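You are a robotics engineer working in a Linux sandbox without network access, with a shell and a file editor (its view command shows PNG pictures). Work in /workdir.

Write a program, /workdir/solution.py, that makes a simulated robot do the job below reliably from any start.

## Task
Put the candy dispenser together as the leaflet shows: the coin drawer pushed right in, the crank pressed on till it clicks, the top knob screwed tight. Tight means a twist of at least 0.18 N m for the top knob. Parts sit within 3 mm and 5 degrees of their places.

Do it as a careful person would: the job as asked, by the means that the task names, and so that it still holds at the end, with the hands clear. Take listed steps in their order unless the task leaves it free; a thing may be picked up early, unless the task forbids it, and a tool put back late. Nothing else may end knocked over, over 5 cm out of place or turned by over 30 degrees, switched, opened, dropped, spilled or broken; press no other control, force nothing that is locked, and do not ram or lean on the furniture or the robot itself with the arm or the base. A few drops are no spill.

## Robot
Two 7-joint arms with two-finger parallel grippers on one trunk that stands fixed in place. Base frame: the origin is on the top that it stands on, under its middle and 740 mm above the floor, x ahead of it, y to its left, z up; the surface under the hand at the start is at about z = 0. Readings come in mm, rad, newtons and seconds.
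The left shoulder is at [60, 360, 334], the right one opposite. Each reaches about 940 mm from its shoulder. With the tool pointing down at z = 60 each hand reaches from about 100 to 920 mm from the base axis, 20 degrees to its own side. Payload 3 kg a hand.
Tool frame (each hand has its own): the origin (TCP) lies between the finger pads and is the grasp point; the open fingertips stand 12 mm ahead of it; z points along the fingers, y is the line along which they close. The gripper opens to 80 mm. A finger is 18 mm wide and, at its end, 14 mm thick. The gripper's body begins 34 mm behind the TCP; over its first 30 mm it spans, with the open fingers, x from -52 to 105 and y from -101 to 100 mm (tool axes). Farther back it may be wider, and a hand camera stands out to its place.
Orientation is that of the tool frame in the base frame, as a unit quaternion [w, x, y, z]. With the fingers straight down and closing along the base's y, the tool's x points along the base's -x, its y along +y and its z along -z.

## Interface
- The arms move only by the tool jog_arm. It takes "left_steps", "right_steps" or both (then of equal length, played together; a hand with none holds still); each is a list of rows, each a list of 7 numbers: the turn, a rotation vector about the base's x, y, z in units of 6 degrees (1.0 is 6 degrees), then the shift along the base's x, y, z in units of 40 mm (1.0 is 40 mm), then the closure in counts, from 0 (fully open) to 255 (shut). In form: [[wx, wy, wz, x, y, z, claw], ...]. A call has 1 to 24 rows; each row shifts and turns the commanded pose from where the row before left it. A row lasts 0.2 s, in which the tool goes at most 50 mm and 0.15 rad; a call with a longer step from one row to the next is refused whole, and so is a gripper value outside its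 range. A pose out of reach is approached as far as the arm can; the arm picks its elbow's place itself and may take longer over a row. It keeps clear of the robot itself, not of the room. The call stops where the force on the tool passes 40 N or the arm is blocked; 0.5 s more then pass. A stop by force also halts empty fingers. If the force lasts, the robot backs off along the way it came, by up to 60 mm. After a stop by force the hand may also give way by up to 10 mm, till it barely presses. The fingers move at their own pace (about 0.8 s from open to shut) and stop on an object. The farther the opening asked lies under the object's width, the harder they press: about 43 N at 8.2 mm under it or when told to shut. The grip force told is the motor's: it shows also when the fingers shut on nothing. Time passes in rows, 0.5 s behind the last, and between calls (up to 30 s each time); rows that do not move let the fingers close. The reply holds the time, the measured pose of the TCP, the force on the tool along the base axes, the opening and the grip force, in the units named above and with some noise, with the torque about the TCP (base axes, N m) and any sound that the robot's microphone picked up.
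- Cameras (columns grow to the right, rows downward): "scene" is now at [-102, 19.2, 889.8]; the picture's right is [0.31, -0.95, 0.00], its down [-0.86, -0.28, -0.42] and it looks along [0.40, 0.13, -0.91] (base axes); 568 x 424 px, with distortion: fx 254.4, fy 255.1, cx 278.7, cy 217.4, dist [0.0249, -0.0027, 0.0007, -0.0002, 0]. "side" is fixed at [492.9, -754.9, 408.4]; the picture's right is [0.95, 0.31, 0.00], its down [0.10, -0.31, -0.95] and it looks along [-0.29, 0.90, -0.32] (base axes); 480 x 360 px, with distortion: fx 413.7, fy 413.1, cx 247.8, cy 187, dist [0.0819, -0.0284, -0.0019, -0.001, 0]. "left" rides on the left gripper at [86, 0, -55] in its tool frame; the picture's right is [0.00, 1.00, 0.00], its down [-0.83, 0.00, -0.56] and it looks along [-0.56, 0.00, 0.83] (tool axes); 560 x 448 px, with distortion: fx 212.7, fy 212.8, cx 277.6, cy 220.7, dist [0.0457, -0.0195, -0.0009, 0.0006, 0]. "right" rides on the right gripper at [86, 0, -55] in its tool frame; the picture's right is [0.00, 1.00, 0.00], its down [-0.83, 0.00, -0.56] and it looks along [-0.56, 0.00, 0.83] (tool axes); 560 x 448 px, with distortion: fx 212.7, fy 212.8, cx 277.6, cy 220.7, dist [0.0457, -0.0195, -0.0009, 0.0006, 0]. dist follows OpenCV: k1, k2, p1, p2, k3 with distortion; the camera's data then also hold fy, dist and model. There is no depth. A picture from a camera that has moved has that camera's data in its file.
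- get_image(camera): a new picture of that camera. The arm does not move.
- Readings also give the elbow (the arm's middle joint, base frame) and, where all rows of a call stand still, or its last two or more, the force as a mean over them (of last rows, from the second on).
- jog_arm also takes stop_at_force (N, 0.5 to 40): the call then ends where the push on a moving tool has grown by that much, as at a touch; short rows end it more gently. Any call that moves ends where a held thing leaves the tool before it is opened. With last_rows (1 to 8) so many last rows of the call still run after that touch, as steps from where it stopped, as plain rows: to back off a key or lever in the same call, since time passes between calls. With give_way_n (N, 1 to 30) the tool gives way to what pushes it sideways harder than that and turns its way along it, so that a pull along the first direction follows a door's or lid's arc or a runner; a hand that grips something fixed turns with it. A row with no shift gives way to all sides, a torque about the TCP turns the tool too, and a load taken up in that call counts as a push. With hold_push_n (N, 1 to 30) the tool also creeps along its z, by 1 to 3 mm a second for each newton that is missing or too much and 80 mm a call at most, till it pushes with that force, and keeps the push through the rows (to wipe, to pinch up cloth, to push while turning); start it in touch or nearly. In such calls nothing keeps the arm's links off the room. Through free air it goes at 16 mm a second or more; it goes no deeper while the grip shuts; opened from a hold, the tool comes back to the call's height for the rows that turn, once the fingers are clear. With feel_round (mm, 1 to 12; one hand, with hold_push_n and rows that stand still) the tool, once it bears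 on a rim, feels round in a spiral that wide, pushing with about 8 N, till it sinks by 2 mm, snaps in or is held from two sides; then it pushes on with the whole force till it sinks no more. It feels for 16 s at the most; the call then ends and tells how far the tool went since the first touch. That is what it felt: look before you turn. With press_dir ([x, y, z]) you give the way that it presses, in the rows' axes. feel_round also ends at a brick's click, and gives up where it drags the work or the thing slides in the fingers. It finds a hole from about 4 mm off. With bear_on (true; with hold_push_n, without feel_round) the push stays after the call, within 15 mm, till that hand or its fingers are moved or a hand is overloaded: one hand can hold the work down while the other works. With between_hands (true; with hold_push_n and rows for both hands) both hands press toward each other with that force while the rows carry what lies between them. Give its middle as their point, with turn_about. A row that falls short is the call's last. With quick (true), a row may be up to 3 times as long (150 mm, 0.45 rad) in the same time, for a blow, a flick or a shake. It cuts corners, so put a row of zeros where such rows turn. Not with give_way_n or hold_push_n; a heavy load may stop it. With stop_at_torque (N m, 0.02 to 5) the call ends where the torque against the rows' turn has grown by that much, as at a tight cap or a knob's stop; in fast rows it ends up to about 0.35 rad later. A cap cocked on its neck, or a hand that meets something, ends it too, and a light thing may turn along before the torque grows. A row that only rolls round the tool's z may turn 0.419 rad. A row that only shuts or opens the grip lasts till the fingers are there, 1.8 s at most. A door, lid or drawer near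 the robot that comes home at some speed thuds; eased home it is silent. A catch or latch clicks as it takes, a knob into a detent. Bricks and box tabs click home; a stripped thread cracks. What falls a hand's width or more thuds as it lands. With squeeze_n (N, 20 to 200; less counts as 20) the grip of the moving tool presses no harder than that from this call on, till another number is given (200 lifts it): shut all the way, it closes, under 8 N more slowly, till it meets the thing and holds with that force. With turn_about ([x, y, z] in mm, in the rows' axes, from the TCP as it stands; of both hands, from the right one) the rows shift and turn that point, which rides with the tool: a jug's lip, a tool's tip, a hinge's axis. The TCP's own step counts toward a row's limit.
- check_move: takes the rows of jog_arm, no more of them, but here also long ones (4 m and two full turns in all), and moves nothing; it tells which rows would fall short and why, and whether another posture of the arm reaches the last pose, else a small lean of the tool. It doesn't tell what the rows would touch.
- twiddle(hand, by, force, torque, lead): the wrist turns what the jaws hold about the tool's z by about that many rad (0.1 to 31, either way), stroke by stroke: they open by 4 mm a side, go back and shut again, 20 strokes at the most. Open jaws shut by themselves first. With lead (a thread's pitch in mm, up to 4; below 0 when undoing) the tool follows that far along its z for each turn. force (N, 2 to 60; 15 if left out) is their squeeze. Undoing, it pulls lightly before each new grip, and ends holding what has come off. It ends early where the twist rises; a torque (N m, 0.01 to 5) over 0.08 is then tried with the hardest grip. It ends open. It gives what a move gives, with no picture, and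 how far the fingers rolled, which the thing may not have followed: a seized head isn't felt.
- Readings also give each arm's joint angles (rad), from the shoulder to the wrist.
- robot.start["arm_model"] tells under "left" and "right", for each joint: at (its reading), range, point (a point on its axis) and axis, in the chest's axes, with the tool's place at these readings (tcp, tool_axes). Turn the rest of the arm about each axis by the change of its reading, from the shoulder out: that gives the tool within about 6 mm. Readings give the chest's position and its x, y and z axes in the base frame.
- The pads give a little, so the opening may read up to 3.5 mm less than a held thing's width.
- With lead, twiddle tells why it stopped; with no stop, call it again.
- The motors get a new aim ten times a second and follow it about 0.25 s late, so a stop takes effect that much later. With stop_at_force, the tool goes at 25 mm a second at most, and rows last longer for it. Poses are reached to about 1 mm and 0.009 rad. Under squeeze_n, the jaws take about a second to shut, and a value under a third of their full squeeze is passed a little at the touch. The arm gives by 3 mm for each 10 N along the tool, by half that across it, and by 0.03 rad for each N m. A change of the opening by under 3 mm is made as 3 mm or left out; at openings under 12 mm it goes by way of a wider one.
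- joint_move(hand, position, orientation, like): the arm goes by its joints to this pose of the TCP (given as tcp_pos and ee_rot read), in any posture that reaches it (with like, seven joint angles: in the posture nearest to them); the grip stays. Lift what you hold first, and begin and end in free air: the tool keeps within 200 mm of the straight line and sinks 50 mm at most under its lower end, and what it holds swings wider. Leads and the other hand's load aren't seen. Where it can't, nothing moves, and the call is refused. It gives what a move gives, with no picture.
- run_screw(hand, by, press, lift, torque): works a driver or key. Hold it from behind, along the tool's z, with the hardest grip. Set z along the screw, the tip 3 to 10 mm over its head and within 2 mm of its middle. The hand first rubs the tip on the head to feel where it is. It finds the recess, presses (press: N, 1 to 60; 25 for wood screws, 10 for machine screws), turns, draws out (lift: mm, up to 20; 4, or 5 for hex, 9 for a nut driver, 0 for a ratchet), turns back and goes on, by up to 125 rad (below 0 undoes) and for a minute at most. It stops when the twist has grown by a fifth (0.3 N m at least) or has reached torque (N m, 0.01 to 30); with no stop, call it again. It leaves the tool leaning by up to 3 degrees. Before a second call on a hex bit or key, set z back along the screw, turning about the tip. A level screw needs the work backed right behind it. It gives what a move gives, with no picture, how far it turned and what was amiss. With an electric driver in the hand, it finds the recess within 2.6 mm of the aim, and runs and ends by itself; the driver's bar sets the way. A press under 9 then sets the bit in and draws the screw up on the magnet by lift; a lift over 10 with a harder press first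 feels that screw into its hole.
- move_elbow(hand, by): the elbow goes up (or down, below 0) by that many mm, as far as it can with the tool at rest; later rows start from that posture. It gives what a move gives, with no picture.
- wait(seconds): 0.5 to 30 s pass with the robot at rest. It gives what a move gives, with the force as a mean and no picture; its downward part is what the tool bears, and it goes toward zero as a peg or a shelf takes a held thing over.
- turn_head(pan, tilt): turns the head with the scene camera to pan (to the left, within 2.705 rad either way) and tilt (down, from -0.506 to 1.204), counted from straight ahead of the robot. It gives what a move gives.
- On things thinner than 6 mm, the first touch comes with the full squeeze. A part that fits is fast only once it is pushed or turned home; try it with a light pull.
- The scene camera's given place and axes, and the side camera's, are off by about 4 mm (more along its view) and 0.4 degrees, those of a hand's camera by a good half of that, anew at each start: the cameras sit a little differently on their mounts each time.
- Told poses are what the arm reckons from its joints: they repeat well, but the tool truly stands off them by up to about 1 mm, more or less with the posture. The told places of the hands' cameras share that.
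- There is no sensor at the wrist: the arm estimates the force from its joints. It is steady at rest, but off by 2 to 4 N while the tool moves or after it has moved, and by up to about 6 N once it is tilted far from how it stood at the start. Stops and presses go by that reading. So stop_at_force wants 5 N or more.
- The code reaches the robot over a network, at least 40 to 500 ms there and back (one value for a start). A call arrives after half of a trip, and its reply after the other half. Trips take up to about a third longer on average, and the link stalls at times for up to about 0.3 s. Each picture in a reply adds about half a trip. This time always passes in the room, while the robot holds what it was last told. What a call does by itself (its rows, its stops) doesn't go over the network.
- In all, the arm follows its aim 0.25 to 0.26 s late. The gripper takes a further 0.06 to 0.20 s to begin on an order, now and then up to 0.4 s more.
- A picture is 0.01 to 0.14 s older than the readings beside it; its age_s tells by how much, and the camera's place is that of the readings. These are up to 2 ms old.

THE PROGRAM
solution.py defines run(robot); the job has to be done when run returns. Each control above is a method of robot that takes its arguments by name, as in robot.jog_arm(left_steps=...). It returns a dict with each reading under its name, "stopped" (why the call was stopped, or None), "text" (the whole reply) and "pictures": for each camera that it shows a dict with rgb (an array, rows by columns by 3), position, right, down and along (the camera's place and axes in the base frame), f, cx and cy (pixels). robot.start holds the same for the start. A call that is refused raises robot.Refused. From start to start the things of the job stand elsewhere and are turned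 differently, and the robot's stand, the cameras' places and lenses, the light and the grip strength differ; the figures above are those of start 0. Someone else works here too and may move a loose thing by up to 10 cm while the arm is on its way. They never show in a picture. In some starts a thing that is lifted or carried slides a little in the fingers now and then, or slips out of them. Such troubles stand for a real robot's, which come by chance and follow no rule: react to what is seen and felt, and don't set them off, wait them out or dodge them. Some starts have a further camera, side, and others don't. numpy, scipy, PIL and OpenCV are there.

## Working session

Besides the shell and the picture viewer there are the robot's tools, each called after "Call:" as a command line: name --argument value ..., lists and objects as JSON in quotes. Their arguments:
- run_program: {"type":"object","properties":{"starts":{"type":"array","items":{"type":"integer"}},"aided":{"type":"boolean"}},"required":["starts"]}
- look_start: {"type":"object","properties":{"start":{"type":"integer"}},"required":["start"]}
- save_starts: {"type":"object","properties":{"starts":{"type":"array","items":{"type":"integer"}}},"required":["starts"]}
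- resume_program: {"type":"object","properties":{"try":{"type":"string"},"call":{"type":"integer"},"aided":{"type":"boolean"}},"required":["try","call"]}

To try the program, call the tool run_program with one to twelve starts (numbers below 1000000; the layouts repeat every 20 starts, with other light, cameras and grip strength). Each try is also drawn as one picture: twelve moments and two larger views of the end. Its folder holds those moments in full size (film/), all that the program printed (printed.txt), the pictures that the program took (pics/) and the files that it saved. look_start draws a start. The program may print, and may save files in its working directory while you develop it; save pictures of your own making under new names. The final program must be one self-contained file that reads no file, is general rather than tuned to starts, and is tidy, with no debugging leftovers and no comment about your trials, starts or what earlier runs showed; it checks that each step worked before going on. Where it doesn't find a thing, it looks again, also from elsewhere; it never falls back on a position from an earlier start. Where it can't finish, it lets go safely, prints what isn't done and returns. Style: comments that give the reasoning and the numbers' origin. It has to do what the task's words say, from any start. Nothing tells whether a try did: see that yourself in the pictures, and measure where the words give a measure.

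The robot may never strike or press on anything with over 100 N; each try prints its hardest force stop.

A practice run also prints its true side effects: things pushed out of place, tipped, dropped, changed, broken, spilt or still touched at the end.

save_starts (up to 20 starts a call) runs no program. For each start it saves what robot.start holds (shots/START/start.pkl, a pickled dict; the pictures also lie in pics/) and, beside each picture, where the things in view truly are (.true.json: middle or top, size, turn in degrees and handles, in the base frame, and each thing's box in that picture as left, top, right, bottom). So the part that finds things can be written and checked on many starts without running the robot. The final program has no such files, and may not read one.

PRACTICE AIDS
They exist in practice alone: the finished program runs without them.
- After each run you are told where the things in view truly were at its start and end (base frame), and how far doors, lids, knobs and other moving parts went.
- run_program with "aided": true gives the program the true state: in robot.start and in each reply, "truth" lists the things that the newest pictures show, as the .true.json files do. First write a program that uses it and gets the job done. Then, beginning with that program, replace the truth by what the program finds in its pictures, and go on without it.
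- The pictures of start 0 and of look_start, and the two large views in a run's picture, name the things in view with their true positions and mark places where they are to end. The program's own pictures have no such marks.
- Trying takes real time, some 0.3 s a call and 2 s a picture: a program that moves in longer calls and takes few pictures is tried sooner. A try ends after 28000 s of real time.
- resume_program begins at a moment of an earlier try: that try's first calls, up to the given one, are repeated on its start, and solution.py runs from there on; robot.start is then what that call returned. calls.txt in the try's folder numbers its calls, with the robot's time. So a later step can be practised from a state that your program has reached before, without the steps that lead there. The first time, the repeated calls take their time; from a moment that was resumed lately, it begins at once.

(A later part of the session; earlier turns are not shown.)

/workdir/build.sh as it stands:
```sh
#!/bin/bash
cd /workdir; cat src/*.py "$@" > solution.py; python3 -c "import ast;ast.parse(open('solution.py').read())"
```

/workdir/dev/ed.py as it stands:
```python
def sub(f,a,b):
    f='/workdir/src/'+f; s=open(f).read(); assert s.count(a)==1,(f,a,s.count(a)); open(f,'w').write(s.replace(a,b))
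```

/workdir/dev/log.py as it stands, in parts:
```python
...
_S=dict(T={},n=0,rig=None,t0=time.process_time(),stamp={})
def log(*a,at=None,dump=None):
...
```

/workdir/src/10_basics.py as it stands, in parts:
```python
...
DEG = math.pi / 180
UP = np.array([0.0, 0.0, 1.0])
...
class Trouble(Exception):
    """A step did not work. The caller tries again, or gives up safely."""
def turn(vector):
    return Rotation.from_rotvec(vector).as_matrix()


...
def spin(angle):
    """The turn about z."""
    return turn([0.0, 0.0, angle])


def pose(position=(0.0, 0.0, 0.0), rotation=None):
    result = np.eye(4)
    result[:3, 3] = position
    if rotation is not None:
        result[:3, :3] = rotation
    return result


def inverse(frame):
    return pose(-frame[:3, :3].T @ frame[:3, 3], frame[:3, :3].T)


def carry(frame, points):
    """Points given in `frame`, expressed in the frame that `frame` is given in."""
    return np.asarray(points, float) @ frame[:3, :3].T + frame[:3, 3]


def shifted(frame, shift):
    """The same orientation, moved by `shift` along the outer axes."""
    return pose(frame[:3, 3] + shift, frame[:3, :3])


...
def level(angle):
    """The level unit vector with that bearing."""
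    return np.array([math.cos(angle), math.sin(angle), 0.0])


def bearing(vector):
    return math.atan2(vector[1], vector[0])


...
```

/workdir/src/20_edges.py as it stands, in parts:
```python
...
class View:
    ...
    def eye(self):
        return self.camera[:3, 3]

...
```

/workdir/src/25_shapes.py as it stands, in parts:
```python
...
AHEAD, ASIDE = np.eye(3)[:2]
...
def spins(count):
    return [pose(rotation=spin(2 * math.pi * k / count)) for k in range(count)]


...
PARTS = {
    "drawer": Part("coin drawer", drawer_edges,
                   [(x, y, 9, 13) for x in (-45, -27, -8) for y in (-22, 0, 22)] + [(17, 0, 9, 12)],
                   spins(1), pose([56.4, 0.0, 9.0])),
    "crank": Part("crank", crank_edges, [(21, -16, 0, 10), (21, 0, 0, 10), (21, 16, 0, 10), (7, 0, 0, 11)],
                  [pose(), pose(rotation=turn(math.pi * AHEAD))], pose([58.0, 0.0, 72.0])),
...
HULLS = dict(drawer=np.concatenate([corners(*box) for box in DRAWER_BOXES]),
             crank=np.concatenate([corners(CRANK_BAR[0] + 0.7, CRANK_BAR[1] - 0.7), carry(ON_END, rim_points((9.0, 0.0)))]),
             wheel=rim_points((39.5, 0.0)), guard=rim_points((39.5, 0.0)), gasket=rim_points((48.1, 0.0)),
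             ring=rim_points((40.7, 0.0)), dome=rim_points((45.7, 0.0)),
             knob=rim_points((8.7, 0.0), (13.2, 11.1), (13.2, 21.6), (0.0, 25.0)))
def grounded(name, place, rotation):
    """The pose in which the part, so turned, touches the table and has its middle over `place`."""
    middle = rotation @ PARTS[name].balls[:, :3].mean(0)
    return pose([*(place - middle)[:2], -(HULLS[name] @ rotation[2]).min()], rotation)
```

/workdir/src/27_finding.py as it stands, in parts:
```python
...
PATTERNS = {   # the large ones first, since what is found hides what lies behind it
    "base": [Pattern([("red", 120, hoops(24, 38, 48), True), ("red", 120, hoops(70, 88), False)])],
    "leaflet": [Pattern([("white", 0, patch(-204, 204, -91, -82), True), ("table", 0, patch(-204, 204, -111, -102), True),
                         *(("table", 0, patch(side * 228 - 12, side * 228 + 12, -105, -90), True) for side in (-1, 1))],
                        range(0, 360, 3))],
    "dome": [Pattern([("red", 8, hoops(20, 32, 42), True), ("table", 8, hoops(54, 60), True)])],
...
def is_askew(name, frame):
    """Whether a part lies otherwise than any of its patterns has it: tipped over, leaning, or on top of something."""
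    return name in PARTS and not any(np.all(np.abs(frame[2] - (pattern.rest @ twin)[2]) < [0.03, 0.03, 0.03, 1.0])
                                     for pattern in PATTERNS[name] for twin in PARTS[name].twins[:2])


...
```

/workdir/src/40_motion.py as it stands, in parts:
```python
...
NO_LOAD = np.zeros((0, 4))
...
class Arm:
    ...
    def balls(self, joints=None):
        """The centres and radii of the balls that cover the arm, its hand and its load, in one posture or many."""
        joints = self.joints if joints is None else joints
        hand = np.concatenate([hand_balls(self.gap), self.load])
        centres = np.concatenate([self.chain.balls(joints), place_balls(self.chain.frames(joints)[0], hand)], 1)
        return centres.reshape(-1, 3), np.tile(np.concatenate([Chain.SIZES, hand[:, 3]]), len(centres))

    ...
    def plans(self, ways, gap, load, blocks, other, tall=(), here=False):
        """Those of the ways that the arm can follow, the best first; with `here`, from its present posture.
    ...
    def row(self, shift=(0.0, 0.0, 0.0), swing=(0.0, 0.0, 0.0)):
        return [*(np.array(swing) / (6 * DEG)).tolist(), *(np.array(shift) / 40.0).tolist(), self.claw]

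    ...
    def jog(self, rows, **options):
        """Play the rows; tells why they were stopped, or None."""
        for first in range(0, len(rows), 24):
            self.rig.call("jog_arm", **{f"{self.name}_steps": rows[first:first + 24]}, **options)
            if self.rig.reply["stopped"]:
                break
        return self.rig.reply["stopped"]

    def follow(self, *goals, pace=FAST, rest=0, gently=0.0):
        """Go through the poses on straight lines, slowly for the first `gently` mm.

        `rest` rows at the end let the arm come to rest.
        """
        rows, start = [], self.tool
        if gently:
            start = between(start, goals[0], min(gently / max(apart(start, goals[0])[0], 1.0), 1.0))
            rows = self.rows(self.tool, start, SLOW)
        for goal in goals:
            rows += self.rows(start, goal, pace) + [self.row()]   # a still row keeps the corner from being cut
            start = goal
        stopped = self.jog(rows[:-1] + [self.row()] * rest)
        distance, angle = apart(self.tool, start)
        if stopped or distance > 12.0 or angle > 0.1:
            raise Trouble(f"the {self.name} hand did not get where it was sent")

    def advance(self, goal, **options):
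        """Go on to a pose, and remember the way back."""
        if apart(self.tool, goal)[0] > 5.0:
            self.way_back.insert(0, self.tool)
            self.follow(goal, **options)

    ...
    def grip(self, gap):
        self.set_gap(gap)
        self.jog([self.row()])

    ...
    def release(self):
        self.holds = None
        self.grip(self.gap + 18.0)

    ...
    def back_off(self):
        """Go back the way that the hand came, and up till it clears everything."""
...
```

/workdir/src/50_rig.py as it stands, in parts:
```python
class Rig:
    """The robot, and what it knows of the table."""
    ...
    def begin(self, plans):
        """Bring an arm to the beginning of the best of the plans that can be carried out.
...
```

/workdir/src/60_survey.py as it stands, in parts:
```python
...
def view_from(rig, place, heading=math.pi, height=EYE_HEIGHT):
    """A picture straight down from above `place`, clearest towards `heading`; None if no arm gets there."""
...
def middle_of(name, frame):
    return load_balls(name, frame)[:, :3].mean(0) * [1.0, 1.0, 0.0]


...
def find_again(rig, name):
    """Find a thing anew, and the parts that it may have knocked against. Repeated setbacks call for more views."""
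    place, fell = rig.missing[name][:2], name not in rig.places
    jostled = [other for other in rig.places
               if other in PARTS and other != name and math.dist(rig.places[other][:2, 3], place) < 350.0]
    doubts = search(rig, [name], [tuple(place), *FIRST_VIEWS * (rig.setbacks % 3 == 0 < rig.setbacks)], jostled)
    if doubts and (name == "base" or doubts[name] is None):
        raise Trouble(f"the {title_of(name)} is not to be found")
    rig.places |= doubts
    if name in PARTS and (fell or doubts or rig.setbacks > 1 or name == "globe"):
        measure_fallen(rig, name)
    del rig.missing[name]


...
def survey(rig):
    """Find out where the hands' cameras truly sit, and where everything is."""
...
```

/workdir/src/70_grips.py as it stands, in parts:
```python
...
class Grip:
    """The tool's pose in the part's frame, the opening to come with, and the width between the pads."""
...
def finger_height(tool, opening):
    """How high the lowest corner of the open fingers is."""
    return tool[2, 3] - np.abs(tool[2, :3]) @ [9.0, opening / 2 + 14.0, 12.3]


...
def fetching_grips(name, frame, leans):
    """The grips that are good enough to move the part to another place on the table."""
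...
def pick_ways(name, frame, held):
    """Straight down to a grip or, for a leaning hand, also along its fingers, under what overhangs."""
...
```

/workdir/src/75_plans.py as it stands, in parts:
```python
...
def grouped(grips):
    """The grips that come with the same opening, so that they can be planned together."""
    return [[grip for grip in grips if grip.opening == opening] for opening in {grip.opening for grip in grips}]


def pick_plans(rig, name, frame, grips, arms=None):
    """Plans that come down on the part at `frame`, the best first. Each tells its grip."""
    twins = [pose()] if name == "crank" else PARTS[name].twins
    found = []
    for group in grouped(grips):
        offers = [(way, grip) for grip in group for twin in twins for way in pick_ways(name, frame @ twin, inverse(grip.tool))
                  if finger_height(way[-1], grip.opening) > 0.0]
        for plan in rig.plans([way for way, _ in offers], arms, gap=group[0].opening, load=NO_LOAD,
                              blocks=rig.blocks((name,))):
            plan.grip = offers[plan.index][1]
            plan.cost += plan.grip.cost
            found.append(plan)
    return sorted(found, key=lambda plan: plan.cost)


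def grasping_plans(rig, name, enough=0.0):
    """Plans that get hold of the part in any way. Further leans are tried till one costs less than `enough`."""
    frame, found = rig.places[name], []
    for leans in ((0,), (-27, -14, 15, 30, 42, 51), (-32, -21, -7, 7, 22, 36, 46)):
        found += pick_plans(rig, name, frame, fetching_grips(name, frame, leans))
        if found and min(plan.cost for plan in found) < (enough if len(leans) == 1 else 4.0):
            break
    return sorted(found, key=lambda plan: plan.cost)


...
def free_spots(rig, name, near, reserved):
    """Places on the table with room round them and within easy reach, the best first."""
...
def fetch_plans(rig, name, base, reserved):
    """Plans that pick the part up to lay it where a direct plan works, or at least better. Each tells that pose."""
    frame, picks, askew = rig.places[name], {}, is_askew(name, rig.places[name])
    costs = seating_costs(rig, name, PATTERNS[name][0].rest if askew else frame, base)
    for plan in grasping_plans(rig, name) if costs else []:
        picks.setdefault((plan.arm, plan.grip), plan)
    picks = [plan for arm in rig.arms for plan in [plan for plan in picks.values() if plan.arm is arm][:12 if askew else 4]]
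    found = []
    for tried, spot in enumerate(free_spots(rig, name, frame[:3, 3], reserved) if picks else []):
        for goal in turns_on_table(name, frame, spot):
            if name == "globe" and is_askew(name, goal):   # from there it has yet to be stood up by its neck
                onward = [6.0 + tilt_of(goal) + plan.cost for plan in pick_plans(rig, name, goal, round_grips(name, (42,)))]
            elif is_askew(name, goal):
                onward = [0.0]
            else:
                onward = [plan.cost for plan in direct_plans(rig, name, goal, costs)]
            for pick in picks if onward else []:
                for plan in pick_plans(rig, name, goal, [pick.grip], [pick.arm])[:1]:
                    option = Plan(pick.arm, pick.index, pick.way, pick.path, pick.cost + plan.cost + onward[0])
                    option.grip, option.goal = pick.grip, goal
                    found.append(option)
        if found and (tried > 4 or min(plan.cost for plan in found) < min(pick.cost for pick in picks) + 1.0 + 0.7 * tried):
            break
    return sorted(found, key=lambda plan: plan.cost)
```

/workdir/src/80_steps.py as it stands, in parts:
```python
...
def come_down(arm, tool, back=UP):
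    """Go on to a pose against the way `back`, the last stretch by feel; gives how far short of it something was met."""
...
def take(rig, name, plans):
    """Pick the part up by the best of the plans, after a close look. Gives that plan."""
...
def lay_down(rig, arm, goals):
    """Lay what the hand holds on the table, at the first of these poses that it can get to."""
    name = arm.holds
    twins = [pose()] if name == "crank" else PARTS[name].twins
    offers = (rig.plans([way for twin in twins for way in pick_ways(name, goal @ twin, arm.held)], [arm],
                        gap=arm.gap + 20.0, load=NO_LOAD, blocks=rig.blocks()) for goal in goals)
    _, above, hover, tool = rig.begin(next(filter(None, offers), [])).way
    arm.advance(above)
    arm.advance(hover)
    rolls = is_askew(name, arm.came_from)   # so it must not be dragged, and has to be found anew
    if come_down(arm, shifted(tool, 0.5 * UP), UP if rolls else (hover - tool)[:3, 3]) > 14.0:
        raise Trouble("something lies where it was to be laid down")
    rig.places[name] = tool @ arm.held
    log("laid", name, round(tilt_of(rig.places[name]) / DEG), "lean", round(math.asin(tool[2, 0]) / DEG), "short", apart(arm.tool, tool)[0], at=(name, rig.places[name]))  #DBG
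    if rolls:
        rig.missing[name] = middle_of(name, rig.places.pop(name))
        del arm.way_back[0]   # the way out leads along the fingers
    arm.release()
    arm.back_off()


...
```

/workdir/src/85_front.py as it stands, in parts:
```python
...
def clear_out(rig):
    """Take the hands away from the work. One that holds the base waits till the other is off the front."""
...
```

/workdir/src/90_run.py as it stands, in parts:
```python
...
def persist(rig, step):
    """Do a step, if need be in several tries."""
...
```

```bash
cd /workdir && python3 - <<'E'
exec(open('dev/ed.py').read())
s=open('src/75_plans.py').read(); a=s.index('def pick_plans'); b=s.index('def grasping_plans')
s=s[:a]+'''def pick_plans(rig, name, frame, grips, arms=None, sunk=0.0):
    """Plans that come down on the part at `frame`, the best first. Each tells its grip.

    To lay a part down, the fingers may be `sunk` mm too low: it then drops by that much.
    """
    twins = [pose()] if name == "crank" else PARTS[name].twins
    found = []
    for group in grouped(grips):
        offers = [(way, grip) for grip in group for twin in twins for way in pick_ways(name, frame @ twin, inverse(grip.tool))
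                  if finger_height(way[-1], grip.opening) > -sunk]
        for plan in rig.plans([way for way, _ in offers], arms, gap=group[0].opening, load=NO_LOAD,
                              blocks=rig.blocks((name,))):
            plan.grip = offers[plan.index][1]
            plan.cost += plan.grip.cost + max(-finger_height(plan.way[-1], plan.grip.opening), 0.0)
            found.append(plan)
    return sorted(found, key=lambda plan: plan.cost)


'''+s[b:]
open('src/75_plans.py','w').write(s)
sub('75_plans.py','pick_plans(rig, name, goal, [pick.grip], [pick.arm])[:1]','pick_plans(rig, name, goal, [pick.grip], [pick.arm], 4.0)[:1]')
sub('80_steps.py','''    name = arm.holds
    twins = [pose()] if name == "crank" else PARTS[name].twins
    offers = (rig.plans([way for twin in twins for way in pick_ways(name, goal @ twin, arm.held)], [arm],
                        gap=arm.gap + 20.0, load=NO_LOAD, blocks=rig.blocks()) for goal in goals)
''','''    name, grip = arm.holds, Grip(inverse(arm.held), min(arm.gap + 20.0, 80.0), arm.gap)
    offers = (pick_plans(rig, name, goal, [grip], [arm], 10.0) for goal in goals)
''')
sub('60_survey.py','''name not in rig.places
    jostled''','''name not in rig.places or is_askew(name, rig.places[name])
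    jostled''')
E
cat > dev/e50.py <<'E'

def drop_goals(rig,name,mode):
    H=HULLS[name]; out=[]
    if mode in('leaflet','base'):
        F=rig.places[mode]
        walls=[(carry(F,[x,-96.5,0]),F[:3,1],0.53) for x in (0,-70,70,-140,140)] if mode=='leaflet' else [(carry(F@t,[56,0,0]),-(F@t)[:3,0],0.) for t in spins(4)[1:]]
        for p,n,slope in walls:
            for tilt in (45,35):
              for a in ([0] if len(PARTS[name].twins)>2 else range(0,360,90)):
                R=spin(bearing(n))@turn(-tilt*DEG*ASIDE)@spin(a*DEG)
                g=grounded(name,p,R); P=carry(g,H); out.append(shifted(g,2*UP-n*(((P-p)@n-slope*P[:,2]).max()+(2 if mode=='leaflet' else 3))))
    elif mode in PARTS:
        c=middle_of(mode,rig.places[mode]); r=lambda k: np.linalg.norm((PARTS[k].balls[:,:3]-PARTS[k].balls[:,:3].mean(0))[:,:2],axis=1).max()+8
        for a in range(0,360,45): out.append(shifted(grounded(name,c+(r(mode)+0.35*r(name))*level(a*DEG),np.eye(3)),30*UP))
    else:
        for spot in free_spots(rig,name,rig.places[name][:3,3],[])[:3]:
            for a in range(0,360,60): out.append(shifted(grounded(name,spot,spin(a*DEG)@turn(mode*DEG*ASIDE)),4*UP))
    return out
def drop(rig,name,mode):
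    frame=rig.places[name]; picks={}
    for p in pick_plans(rig,name,frame,fetching_grips(name,frame,(-32,-14,0,15,30,51))): picks.setdefault((p.arm,p.grip),p)
    rig.setbacks=7; found=None; other=rig.places.pop(mode) if mode in PARTS else None
    for goal in drop_goals(rig,name,mode):
        for p in list(picks.values())[:24]:
            if pick_plans(rig,name,goal,[p.grip],[p.arm],2.): found=(p,goal); break
        if found: break
    if other is not None: rig.places[mode]=other
    rig.setbacks=0
    if not found: raise Trouble('no drop')
    arm=take(rig,name,[found[0]]).arm
    rig.setbacks=7; other=rig.places.pop(mode) if mode in PARTS else None
    _,above,hover,tool=rig.begin(pick_plans(rig,name,found[1],[found[0].grip],[arm],2.)).way
    if other is not None: rig.places[mode]=other
    arm.advance(above); arm.advance(hover); come_down(arm,tool,(hover-tool)[:3,3]); arm.release()
    arm.jog([arm.row()]*3); arm.back_off(); rig.setbacks=0
    rig.missing[name]=middle_of(name,found[1])
def truth(rig,name,tag):
    view_from(rig,rig.missing[name] if name in rig.missing else rig.places[name][:3,3]); t=_S['T'][name]; log('TRUTH',tag,name,t['centre'],t['tilt'])
def run(robot):
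    rig=Rig(robot); survey(rig); k=int(abs(rig.places['base'][0,3])+abs(rig.places['base'][1,3]))
    for name,mode in JOBS(rig):
        try: drop(rig,name,mode)
        except Trouble as e:
            log('SETBACK','drop',name,mode,e)
            if not rig.missing: continue
        if name in rig.missing: truth(rig,name,'dropped '+str(mode))
        def step(rig):
            if not rig.setbacks: raise Trouble('dropped')
        try: persist(rig,step); truth(rig,name,'after')
        except Trouble as e:
            log('SETBACK','gave up',name,e); clear_out(rig)
            if name not in rig.places: rig.places[name]=pose(np.array(_S['T'][name]['centre'])*[1,1,0])@PATTERNS[name][0].rest
            rig.missing.clear()
    log('END')
def JOBS(rig):
    return [('knob',80),('crank',85),('guard','leaflet'),('gasket','dome'),('ring','base'),('drawer','leaflet'),('wheel','base'),('dome','leaflet'),('crank','leaflet')]
E
./build.sh dev/log.py dev/e50.py
```

```text
(no output)
```

Call:
run_program --starts '[154]' --aided true

```text
start 154: the program crashed; ended at 377 s after 206 calls; force stops 0; side effects: none; picture: runs/050_start154/film.png
truly, at the start (base frame, mm): candy dispenser base middle [229.0, 157.0, 134.0], turned -20.0 degrees; dispensing wheel middle [271.0, 312.0, 11.0], turned 69.0 degrees; guard plate middle [261.0, -148.0, 9.0], turned 17.0 degrees; globe gasket middle [179.0, -26.0, 5.0], turned -79.0 degrees; dispenser globe middle [422.0, 315.0, 53.0], turned -94.0 degrees; top ring middle [385.0, 136.0, 6.0], turned -136.0 degrees; dispenser dome middle [401.0, 463.0, 14.0], turned 109.0 degrees; coin drawer middle [209.0, 439.0, 11.0], turned -159.0 degrees; dispenser crank middle [59.0, -138.0, 9.0], turned 152.0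 degrees; top knob middle [377.0, -87.0, 13.0], turned 147.0 degrees; leaflet middle [525.0, -211.0, 133.0], turned -92.0 degrees
truly, at the end (base frame, mm): candy dispenser base middle [229.0, 157.0, 134.0], turned -20.0 degrees; dispensing wheel middle [271.0, 312.0, 11.0], turned 69.0 degrees; guard plate middle [387.0, -199.0, 9.0], turned 1.0 degrees; globe gasket middle [179.0, -26.0, 5.0], turned -79.0 degrees; dispenser globe middle [422.0, 315.0, 53.0], turned -94.0 degrees; top ring middle [385.0, 136.0, 6.0], turned -136.0 degrees; dispenser dome middle [401.0, 463.0, 14.0], turned 109.0 degrees; coin drawer middle [209.0, 439.0, 11.0], turned -159.0 degrees; dispenser crank middle [59.0, -138.0, 9.0], turned 152.0 degrees; top knob middle [584.0, 180.0, 13.0], turned -138.0 degrees; leaflet middle [525.0, -211.0, 133.0], turned -92.0 degrees
  83/ 24 v7 TRUTH dropped 80 knob [593.0, 181.0, 14.0] 93
  83/ 24 v7 SETBACK dropped [d01]
 256/ 67 v19 TRUTH after knob [584.0, 180.0, 13.0] 0
 256/ 68 v19 SETBACK drop crank 85 no drop
 302/ 75 v22 TRUTH dropped leaflet guard [387.0, -199.0, 9.0] 0
 302/ 75 v22 SETBACK dropped [d02]
 377/ 94 v29 TRUTH after guard [387.0, -199.0, 9.0] 0
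Traceback (most recent call last):
  File "solution.py", line 2888, in run
    try: drop(rig,name,mode)
         ~~~~^^^^^^^^^^^^^^^
  File "solution.py", line 2869, in drop
    for goal in drop_goals(rig,name,mode):
                ~~~~~~~~~~^^^^^^^^^^^^^^^
  File "solution.py", line 2859, in drop_goals
    c=middle_of(mode,rig.places[mode]); r=lambda k: np.linalg.norm((PARTS[k].balls[:,:3]-PARTS[k].balls[:,:3].mean(0))[:,:2],axis=1).max()+8
                     ~~~~~~~~~~^^^^^^
KeyError: 'dome'
```

```bash
cd /workdir && grep -v " find " runs/050_start154/log.txt | cut -c1-230 | tail -30; python3 - <<'E'
s=open('dev/e50.py').read()
s=s.replace("    rig.setbacks=7; found=None;","    goals=drop_goals(rig,name,mode)\n    rig.setbacks=7; found=None;").replace("for goal in drop_goals(rig,name,mode):","for goal in goals:")
s=s.replace("for tilt in (45,35):","for tilt in (62,55,45):")
open('dev/e50.py','w').write(s)
E
./build.sh dev/log.py dev/e50.py
```

```text
  19/ 20 v4 front [np.float64(1.0), None, np.float64(0.0), np.float64(0.9999514346242024)]
  47/ 22 v4 take knob left lean -32 cost 1.33
  51/ 23 v6 lying knob 0.65 55 | true-est [-0.2 -0.7 -0. ]
  83/ 24 v7 TRUTH dropped 80 knob [593.0, 181.0, 14.0] 93
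  83/ 24 v7 SETBACK dropped [d01]
 132/ 42 v12 fallen knob 4 0.25 [(0.67, 90), (0.65, 90), (0.62, 90), (0.61, 65), (0.6, 90), (0.59, 65)]
 132/ 42 v12 lies knob 90 93 | true-est [-1.   1.5  0.8]
 155/ 50 v12 take knob left lean 42 cost 0.29
 183/ 50 v13 laid knob 18 lean -32 short 1.26 | true-est [-1.   0.  -0.1]
 240/ 67 v18 fallen knob 4 0.79 [(0.46, 90), (0.41, 90), (0.38, 65), (0.37, 90), (0.37, 65), (0.36, 90)]
 240/ 67 v18 lies knob 0 0 | true-est [ 0.8  1.5 -0. ]
 256/ 67 v19 TRUTH after knob [584.0, 180.0, 13.0] 0
 256/ 68 v19 SETBACK drop crank 85 no drop
 264/ 74 v19 take guard left lean 30 cost 0.06
 269/ 74 v21 lying guard 1.00 249 | true-est [1.2 0.1 0. ] yaw 0
 302/ 75 v22 TRUTH dropped leaflet guard [387.0, -199.0, 9.0] 0
 302/ 75 v22 SETBACK dropped [d02]
 361/ 94 v28 fallen guard 4 0.97 [(0.96, 0), (0.95, 0)]
 361/ 94 v28 lies guard 0 0 | true-est [-1.2  0.1 -0. ] yaw 0
 377/ 94 v29 TRUTH after guard [387.0, -199.0, 9.0] 0
```

```bash
cd /workdir && ls && wc -l src/*.py && cat dev/e50.py && cat build.sh && ls runs | tail -20
```

```text
build.sh
dev
old
pics
runs
shots
solution.py
src
start0
   102 src/10_basics.py
   370 src/20_edges.py
   229 src/25_shapes.py
   204 src/27_finding.py
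   157 src/30_arms.py
   390 src/40_motion.py
   107 src/50_rig.py
   259 src/60_survey.py
   165 src/70_grips.py
   142 src/75_plans.py
   106 src/77_station.py
   181 src/80_steps.py
   138 src/85_front.py
   152 src/87_stack.py
    88 src/90_run.py
  2790 total

def drop_goals(rig,name,mode):
    H=HULLS[name]; out=[]
    if mode in('leaflet','base'):
        F=rig.places[mode]
        walls=[(carry(F,[x,-96.5,0]),F[:3,1],0.53) for x in (0,-70,70,-140,140)] if mode=='leaflet' else [(carry(F@t,[56,0,0]),-(F@t)[:3,0],0.) for t in spins(4)[1:]]
        for p,n,slope in walls:
            for tilt in (62,55,45):
              for a in ([0] if len(PARTS[name].twins)>2 else range(0,360,90)):
                R=spin(bearing(n))@turn(-tilt*DEG*ASIDE)@spin(a*DEG)
                g=grounded(name,p,R); P=carry(g,H); out.append(shifted(g,2*UP-n*(((P-p)@n-slope*P[:,2]).max()+(2 if mode=='leaflet' else 3))))
    elif mode in PARTS:
        c=middle_of(mode,rig.places[mode]); r=lambda k: np.linalg.norm((PARTS[k].balls[:,:3]-PARTS[k].balls[:,:3].mean(0))[:,:2],axis=1).max()+8
        for a in range(0,360,45): out.append(shifted(grounded(name,c+(r(mode)+0.35*r(name))*level(a*DEG),np.eye(3)),30*UP))
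    else:
        for spot in free_spots(rig,name,rig.places[name][:3,3],[])[:3]:
            for a in range(0,360,60): out.append(shifted(grounded(name,spot,spin(a*DEG)@turn(mode*DEG*ASIDE)),4*UP))
    return out
def drop(rig,name,mode):
    frame=rig.places[name]; picks={}
    for p in pick_plans(rig,name,frame,fetching_grips(name,frame,(-32,-14,0,15,30,51))): picks.setdefault((p.arm,p.grip),p)
    goals=drop_goals(rig,name,mode)
    rig.setbacks=7; found=None; other=rig.places.pop(mode) if mode in PARTS else None
    for goal in goals:
        for p in list(picks.values())[:24]:
            if pick_plans(rig,name,goal,[p.grip],[p.arm],2.): found=(p,goal); break
        if found: break
    if other is not None: rig.places[mode]=other
    rig.setbacks=0
    if not found: raise Trouble('no drop')
    arm=take(rig,name,[found[0]]).arm
    rig.setbacks=7; other=rig.places.pop(mode) if mode in PARTS else None
    _,above,hover,tool=rig.begin(pick_plans(rig,name,found[1],[found[0].grip],[arm],2.)).way
    if other is not None: rig.places[mode]=other
    arm.advance(above); arm.advance(hover); come_down(arm,tool,(hover-tool)[:3,3]); arm.release()
    arm.jog([arm.row()]*3); arm.back_off(); rig.setbacks=0
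    rig.missing[name]=middle_of(name,found[1])
def truth(rig,name,tag):
    view_from(rig,rig.missing[name] if name in rig.missing else rig.places[name][:3,3]); t=_S['T'][name]; log('TRUTH',tag,name,t['centre'],t['tilt'])
def run(robot):
    rig=Rig(robot); survey(rig); k=int(abs(rig.places['base'][0,3])+abs(rig.places['base'][1,3]))
    for name,mode in JOBS(rig):
        try: drop(rig,name,mode)
        except Trouble as e:
            log('SETBACK','drop',name,mode,e)
            if not rig.missing: continue
        if name in rig.missing: truth(rig,name,'dropped '+str(mode))
        def step(rig):
            if not rig.setbacks: raise Trouble('dropped')
        try: persist(rig,step); truth(rig,name,'after')
        except Trouble as e:
            log('SETBACK','gave up',name,e); clear_out(rig)
            if name not in rig.places: rig.places[name]=pose(np.array(_S['T'][name]['centre'])*[1,1,0])@PATTERNS[name][0].rest
            rig.missing.clear()
    log('END')
def JOBS(rig):
    return [('knob',80),('crank',85),('guard','leaflet'),('gasket','dome'),('ring','base'),('drawer','leaflet'),('wheel','base'),('dome','leaflet'),('crank','leaflet')]
#!/bin/bash
cd /workdir; cat src/*.py "$@" > solution.py; python3 -c "import ast;ast.parse(open('solution.py').read())"
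043_start144
043_start146
043_start147
043_start148
043_start149
044_start149
045_start149
046_start149
047_start150
047_start151
047_start152
047_start153
047_start154
047_start155
047_start156
047_start157
048_start154
048_start156
049_start156
050_start154
```

```bash
cd /workdir && cat src/90_run.py src/80_steps.py
```

```text
# ---------------------------------------------------------------------------
# The job
# ---------------------------------------------------------------------------

TRIES = 10   # for each step


def put_on(rig, name):
    if name not in rig.built:
        arm = next((arm for arm in rig.arms if arm.holds == name), None) or pick_up(rig, name)
        {"drawer": insert_drawer, "crank": press_crank}.get(name, stack)(rig, arm)


def recover(rig):
    """After a setback: get the hands clear, and find what may have moved."""
    for arm in rig.arms:
        if not arm.holds and arm.claw == 255.0:
            arm.release()
    clear_out(rig)
    for arm in rig.arms:
        # A part gets a second chance in the same grip; then it is taken anew.
        if arm.holds and (rig.setbacks % 2 == 0 or "base" in rig.missing):
            put_back(rig, arm)
    for name in sorted(rig.missing):
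        # What was lost over the rod may have slid down onto its seat.
        over_rod = name in LET_GO and math.dist(rig.missing[name][:2], rig.places["base"][:2, 3]) < 60.0
        view = view_from(rig, rig.places["base"][:2, 3]) if over_rod and name not in rig.places else None
        if view and sits(rig, name, view):
            rig.built.append(name)
            del rig.missing[name]
        else:
            find_again(rig, name)
    for _ in range(6):   # a part on its top takes several grips to right, and the globe tends to roll back
        for name in [name for name in rig.places if is_askew(name, rig.places[name])][:1]:
            move_part(rig, name, rig.places["base"])
            for laid in sorted(rig.missing):
                find_again(rig, laid)


def give_up(rig):
    """Leave the hands empty and clear, as far as that can still be done."""
    for rig.setbacks in range(TRIES):
        try:
            clear_out(rig)
            for arm in rig.arms:
                if arm.holds:
                    put_back(rig, arm)
            return
        except (Trouble, rig.robot.Refused):
            continue


def persist(rig, step):
    """Do a step, if need be in several tries."""
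    rig.ruled_out = []
    for arm in rig.arms:
        arm.barred = []
    for rig.setbacks in range(TRIES):
        try:
            if rig.setbacks:
                recover(rig)
            return step(rig)
        except (Trouble, rig.robot.Refused) as trouble:
            log("SETBACK", trouble, dump=1)  #DBG
            reason = trouble
    raise Trouble(reason)


def run(robot):
    rig = Rig(robot)
    steps = [("looking over the table", survey), ("placing the base", place_base)]
    for name, part in PARTS.items():
        steps.append((f"putting on the {part.title}", lambda rig, name=name: put_on(rig, name)))
        if name == "drawer":
            steps.append(("pushing the drawer home", push_drawer))
    steps.append(("tightening the knob", tighten_knob))
    try:
        while steps:
            log("STEP", steps[0][0])  #DBG
            persist(rig, steps[0][1])
            del steps[0]
        print("The candy dispenser is put together.")
    except Trouble as trouble:
        print(f"Not done: {', '.join(title for title, _ in steps)}. It failed because {trouble}.")
        give_up(rig)
    log("END")  #DBG


# ---------------------------------------------------------------------------
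# Taking a part, laying it down, and moving the base
# ---------------------------------------------------------------------------

def measure_held(arm, view):
    """Where the part sits in the hand. Between flat pads it can slide along them and turn about their line."""
    edges, held, to_part = PARTS[arm.holds].raised_edges, arm.held, inverse(arm.held)

    def shape(eye, up):
        return edges(carry(to_part, eye), to_part[:3, :3] @ up).placed(held)

    spread = [1.5, 0.3, 1.5, 0.01, 0.03, 0.01]
    found = fit([view], shape, view.tool, spread, reach=(4, 2.5, 1.5, 1.5))
    starts = [(x, 0.0, z, 0.0, swing, 0.0) for x, z, swing in (
        (4, 0, 0), (-4, 0, 0), (0, 4, 0), (0, -3, 0), (0, 8, 0), (0, 0, 0.15), (0, 0, -0.15), (0, 0, 0.35), (0, 0, -0.35))]
    slid = max((fit([view], shape, nudged(view.tool, np.array(start)), 3 * np.array(spread)) for start in starts),
               key=lambda other: other.support)
    log("in hand", arm.holds, arm.gap, *[(round(f.support, 2), f.count, (inverse(view.tool) @ f.frame)[:3, 3], turn_vector((inverse(view.tool) @ f.frame)[:3, :3]) / DEG) for f in (found, slid)], at=(arm.holds, view.tool @ held))  #DBG
    if slid.support > found.support + (0.3 if arm.holds == "crank" else 0.15):   # its chrome shows few true edges
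        found = slid
    frame = found.frame @ held
    if arm.holds in ("wheel", "guard"):   # a round hub can also roll between them
        frame = fit([view], edges, frame, [0.3, 0.3, 0.3, 0.0, 0.0, 0.2], reach=(9, 6, 4, 2.5, 1.5, 1.5)).frame
    return inverse(view.tool) @ frame


def check_grip(arm, view):
    """Follow a small slide of the part in the fingers; after a large one, its way must be planned anew."""
    held, arm.held = arm.held, measure_held(arm, view)
    if any(np.greater(apart(held, arm.held), (6.0, 0.1))):
        raise Trouble("it slid in the fingers")


def come_down(arm, tool, back=UP):
    """Go on to a pose against the way `back`, the last stretch by feel; gives how far short of it something was met."""
    arm.advance(shifted(tool, 26.0 * unit(back)), pace=1.5 * SLOW, rest=1)
    arm.way_back.insert(0, arm.tool)
    short = arm.creep(tool, force=8.0, pace=2.5)
    if not short and not arm.holds and apart(arm.tool, tool)[0] > 0.7:
        arm.settle(tool)
    return short


def shut_on(rig, arm, name, grip, tool):
    """Shut the jaws on a part for which `tool` is the exact pose.

    They line it up between them, so the hand's small error counts only along the pads.
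    """
    error = inverse(arm.tool) @ tool
    arm.held = pose(error[:3, 3] * [1.0, 0.0, 1.0], turn(turn_vector(error[:3, :3]) * ASIDE)) @ inverse(grip.tool)
    if not arm.seize(name, grip.width):
        arm.grip(grip.opening)   # as they came, so that nothing stays wedged between them
        raise Trouble("the jaws did not shut on it")
    del rig.places[name], rig.missing[name]


def look_closely(rig, arm, name):
    """The part's pose as seen from just before the grip. One that lies askew has just been measured from all round."""
    if is_askew(name, rig.places[name]):
        return rig.places[name]
    view = arm.look()
    found = measure_lying(name, [view], rig.places[name])
    log("lying", name, found.support, found.count, at=(name, found.frame))  #DBG
    # Dark edges in shadow show badly, so the pattern has a say too; but it cannot tell whether the globe stands.
    if found.support < 0.35 and (name == "globe" and not rig.setbacks or not check_place(rig, view, name)):
        raise Trouble("it is not where it was")
    return found.frame


def take(rig, name, plans):
    """Pick the part up by the best of the plans, after a close look. Gives that plan."""
    rig.missing[name] = middle_of(name, rig.places[name])
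    plan = rig.begin(plans)
    arm, (top, above, hover, tool) = plan.arm, plan.way
    log("take", name, arm.name, "lean", round(math.asin(tool[2, 0]) / DEG), "cost", plan.cost)  #DBG
    arm.set_gap(plan.grip.opening)
    arm.follow(top, rest=2)
    check_place(rig, arm.look(), name)
    arm.advance(above)
    arm.advance(hover, rest=2)
    frame = look_closely(rig, arm, name)
    back, tool = (hover - tool)[:3, 3], frame @ inverse(rig.places[name]) @ tool
    rig.places[name] = arm.came_from = frame
    if come_down(arm, tool, back) > 1.0:
        raise Trouble("a finger met something on the way down")
    shut_on(rig, arm, name, plan.grip, tool)
    arm.back_off()
    return plan


def lay_down(rig, arm, goals):
    """Lay what the hand holds on the table, at the first of these poses that it can get to."""
    name, grip = arm.holds, Grip(inverse(arm.held), min(arm.gap + 20.0, 80.0), arm.gap)
    offers = (pick_plans(rig, name, goal, [grip], [arm], 10.0) for goal in goals)
    _, above, hover, tool = rig.begin(next(filter(None, offers), [])).way
    arm.advance(above)
    arm.advance(hover)
    rolls = is_askew(name, arm.came_from)   # so it must not be dragged, and has to be found anew
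    if come_down(arm, shifted(tool, 0.5 * UP), UP if rolls else (hover - tool)[:3, 3]) > 14.0:
        raise Trouble("something lies where it was to be laid down")
    rig.places[name] = tool @ arm.held
    log("laid", name, round(tilt_of(rig.places[name]) / DEG), "lean", round(math.asin(tool[2, 0]) / DEG), "short", apart(arm.tool, tool)[0], at=(name, rig.places[name]))  #DBG
    if rolls:
        rig.missing[name] = middle_of(name, rig.places.pop(name))
        del arm.way_back[0]   # the way out leads along the fingers
    arm.release()
    arm.back_off()


def put_back(rig, arm):
    """Lay what the hand holds where it came from, or else on any free spot."""
    name, frame = arm.holds, arm.came_from
    spots = free_spots(rig, name, frame[:3, 3], Station(rig.places["base"], [], 0.0).reserved(rig))
    goals = [goal for spot in spots for goal in turns_on_table(name, frame, spot)]
    lay_down(rig, arm, [frame] * (rig.setbacks < 3 and not is_askew(name, frame)) + goals)


def move_part(rig, name, base, reserved=()):
    """Lay the part where it can be picked up with a grip that seats it. Neighbours that hem it in go first."""
    frame = rig.places[name]
    distances = {other: apart(rig.places[other], frame)[0] for other in rig.places if other in PARTS and other != name}
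    neighbours = sorted((other for other in distances if distances[other] < 200.0), key=distances.get)
    plans = fetch_plans(rig, name, base, reserved)
    while neighbours and not plans:
        other = neighbours.pop(0)
        aside = fetch_plans(rig, other, base, [*reserved, block(frame, radius=150.0, top=30.0)])
        if aside:
            plan = take(rig, other, aside)
            lay_down(rig, plan.arm, [plan.goal])
            plans = fetch_plans(rig, name, base, reserved)
    plan = take(rig, name, plans)
    lay_down(rig, plan.arm, [plan.goal])


def pick_up(rig, name):
    """Take the part with a grip that can seat it. Gives the arm."""
    for _ in range(3):
        costs = seating_costs(rig, name, rig.places[name], rig.places["base"])
        plans = direct_plans(rig, name, rig.places[name], costs)
        if plans:
            return take(rig, name, plans).arm
        if costs:
            move_part(rig, name, rig.places["base"])
        else:
            place_base(rig)
    raise Trouble("no grip on it would bring it to its seat")


def carry_base(rig, goal):
    """Take the base by its rod and set it down at `goal`."""
    plan = rig.begin(carrying_plans(rig, goal))
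    arm, (top, tool, lifted, arrived, end, above_end), planned = plan.arm, plan.way, rig.places["base"]
    arm.set_gap(ROD_OPENING)
    arm.follow(top, rest=2)
    shift = (measure_base(rig, [arm.look()]) - planned)[:3, 3]
    rig.missing["base"] = planned[:3, 3]
    come_down(arm, shifted(tool, shift))
    if not arm.seize("base", 6.0):
        raise Trouble("the jaws did not shut on the base's rod")
    arm.way_back, rig.missing["base"] = [], goal[:3, 3]
    arm.settle(shifted(lifted, shift), pace=SLOW / 2)   # the arm gives under its weight
    arm.follow(arrived, pace=1.5 * SLOW, rest=1)
    arm.follow(end, pace=CREEP)
    rig.places["base"] = goal
    arm.release()
    arm.back_off()
    find_again(rig, "base")   # it may have turned in the grip


def place_base(rig):
    """See that the base stands where the hands can get at its front and over its rod."""
    for content in (5.0, 9.0, 14.0):
        station = best_station(rig, content)
        if station is None:
            return
        for name in station.hindering:
            move_part(rig, name, station.frame, station.reserved(rig))
        if any(np.greater(apart(station.frame, rig.places["base"]), (10.0, 0.1))):
            carry_base(rig, station.frame)
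```

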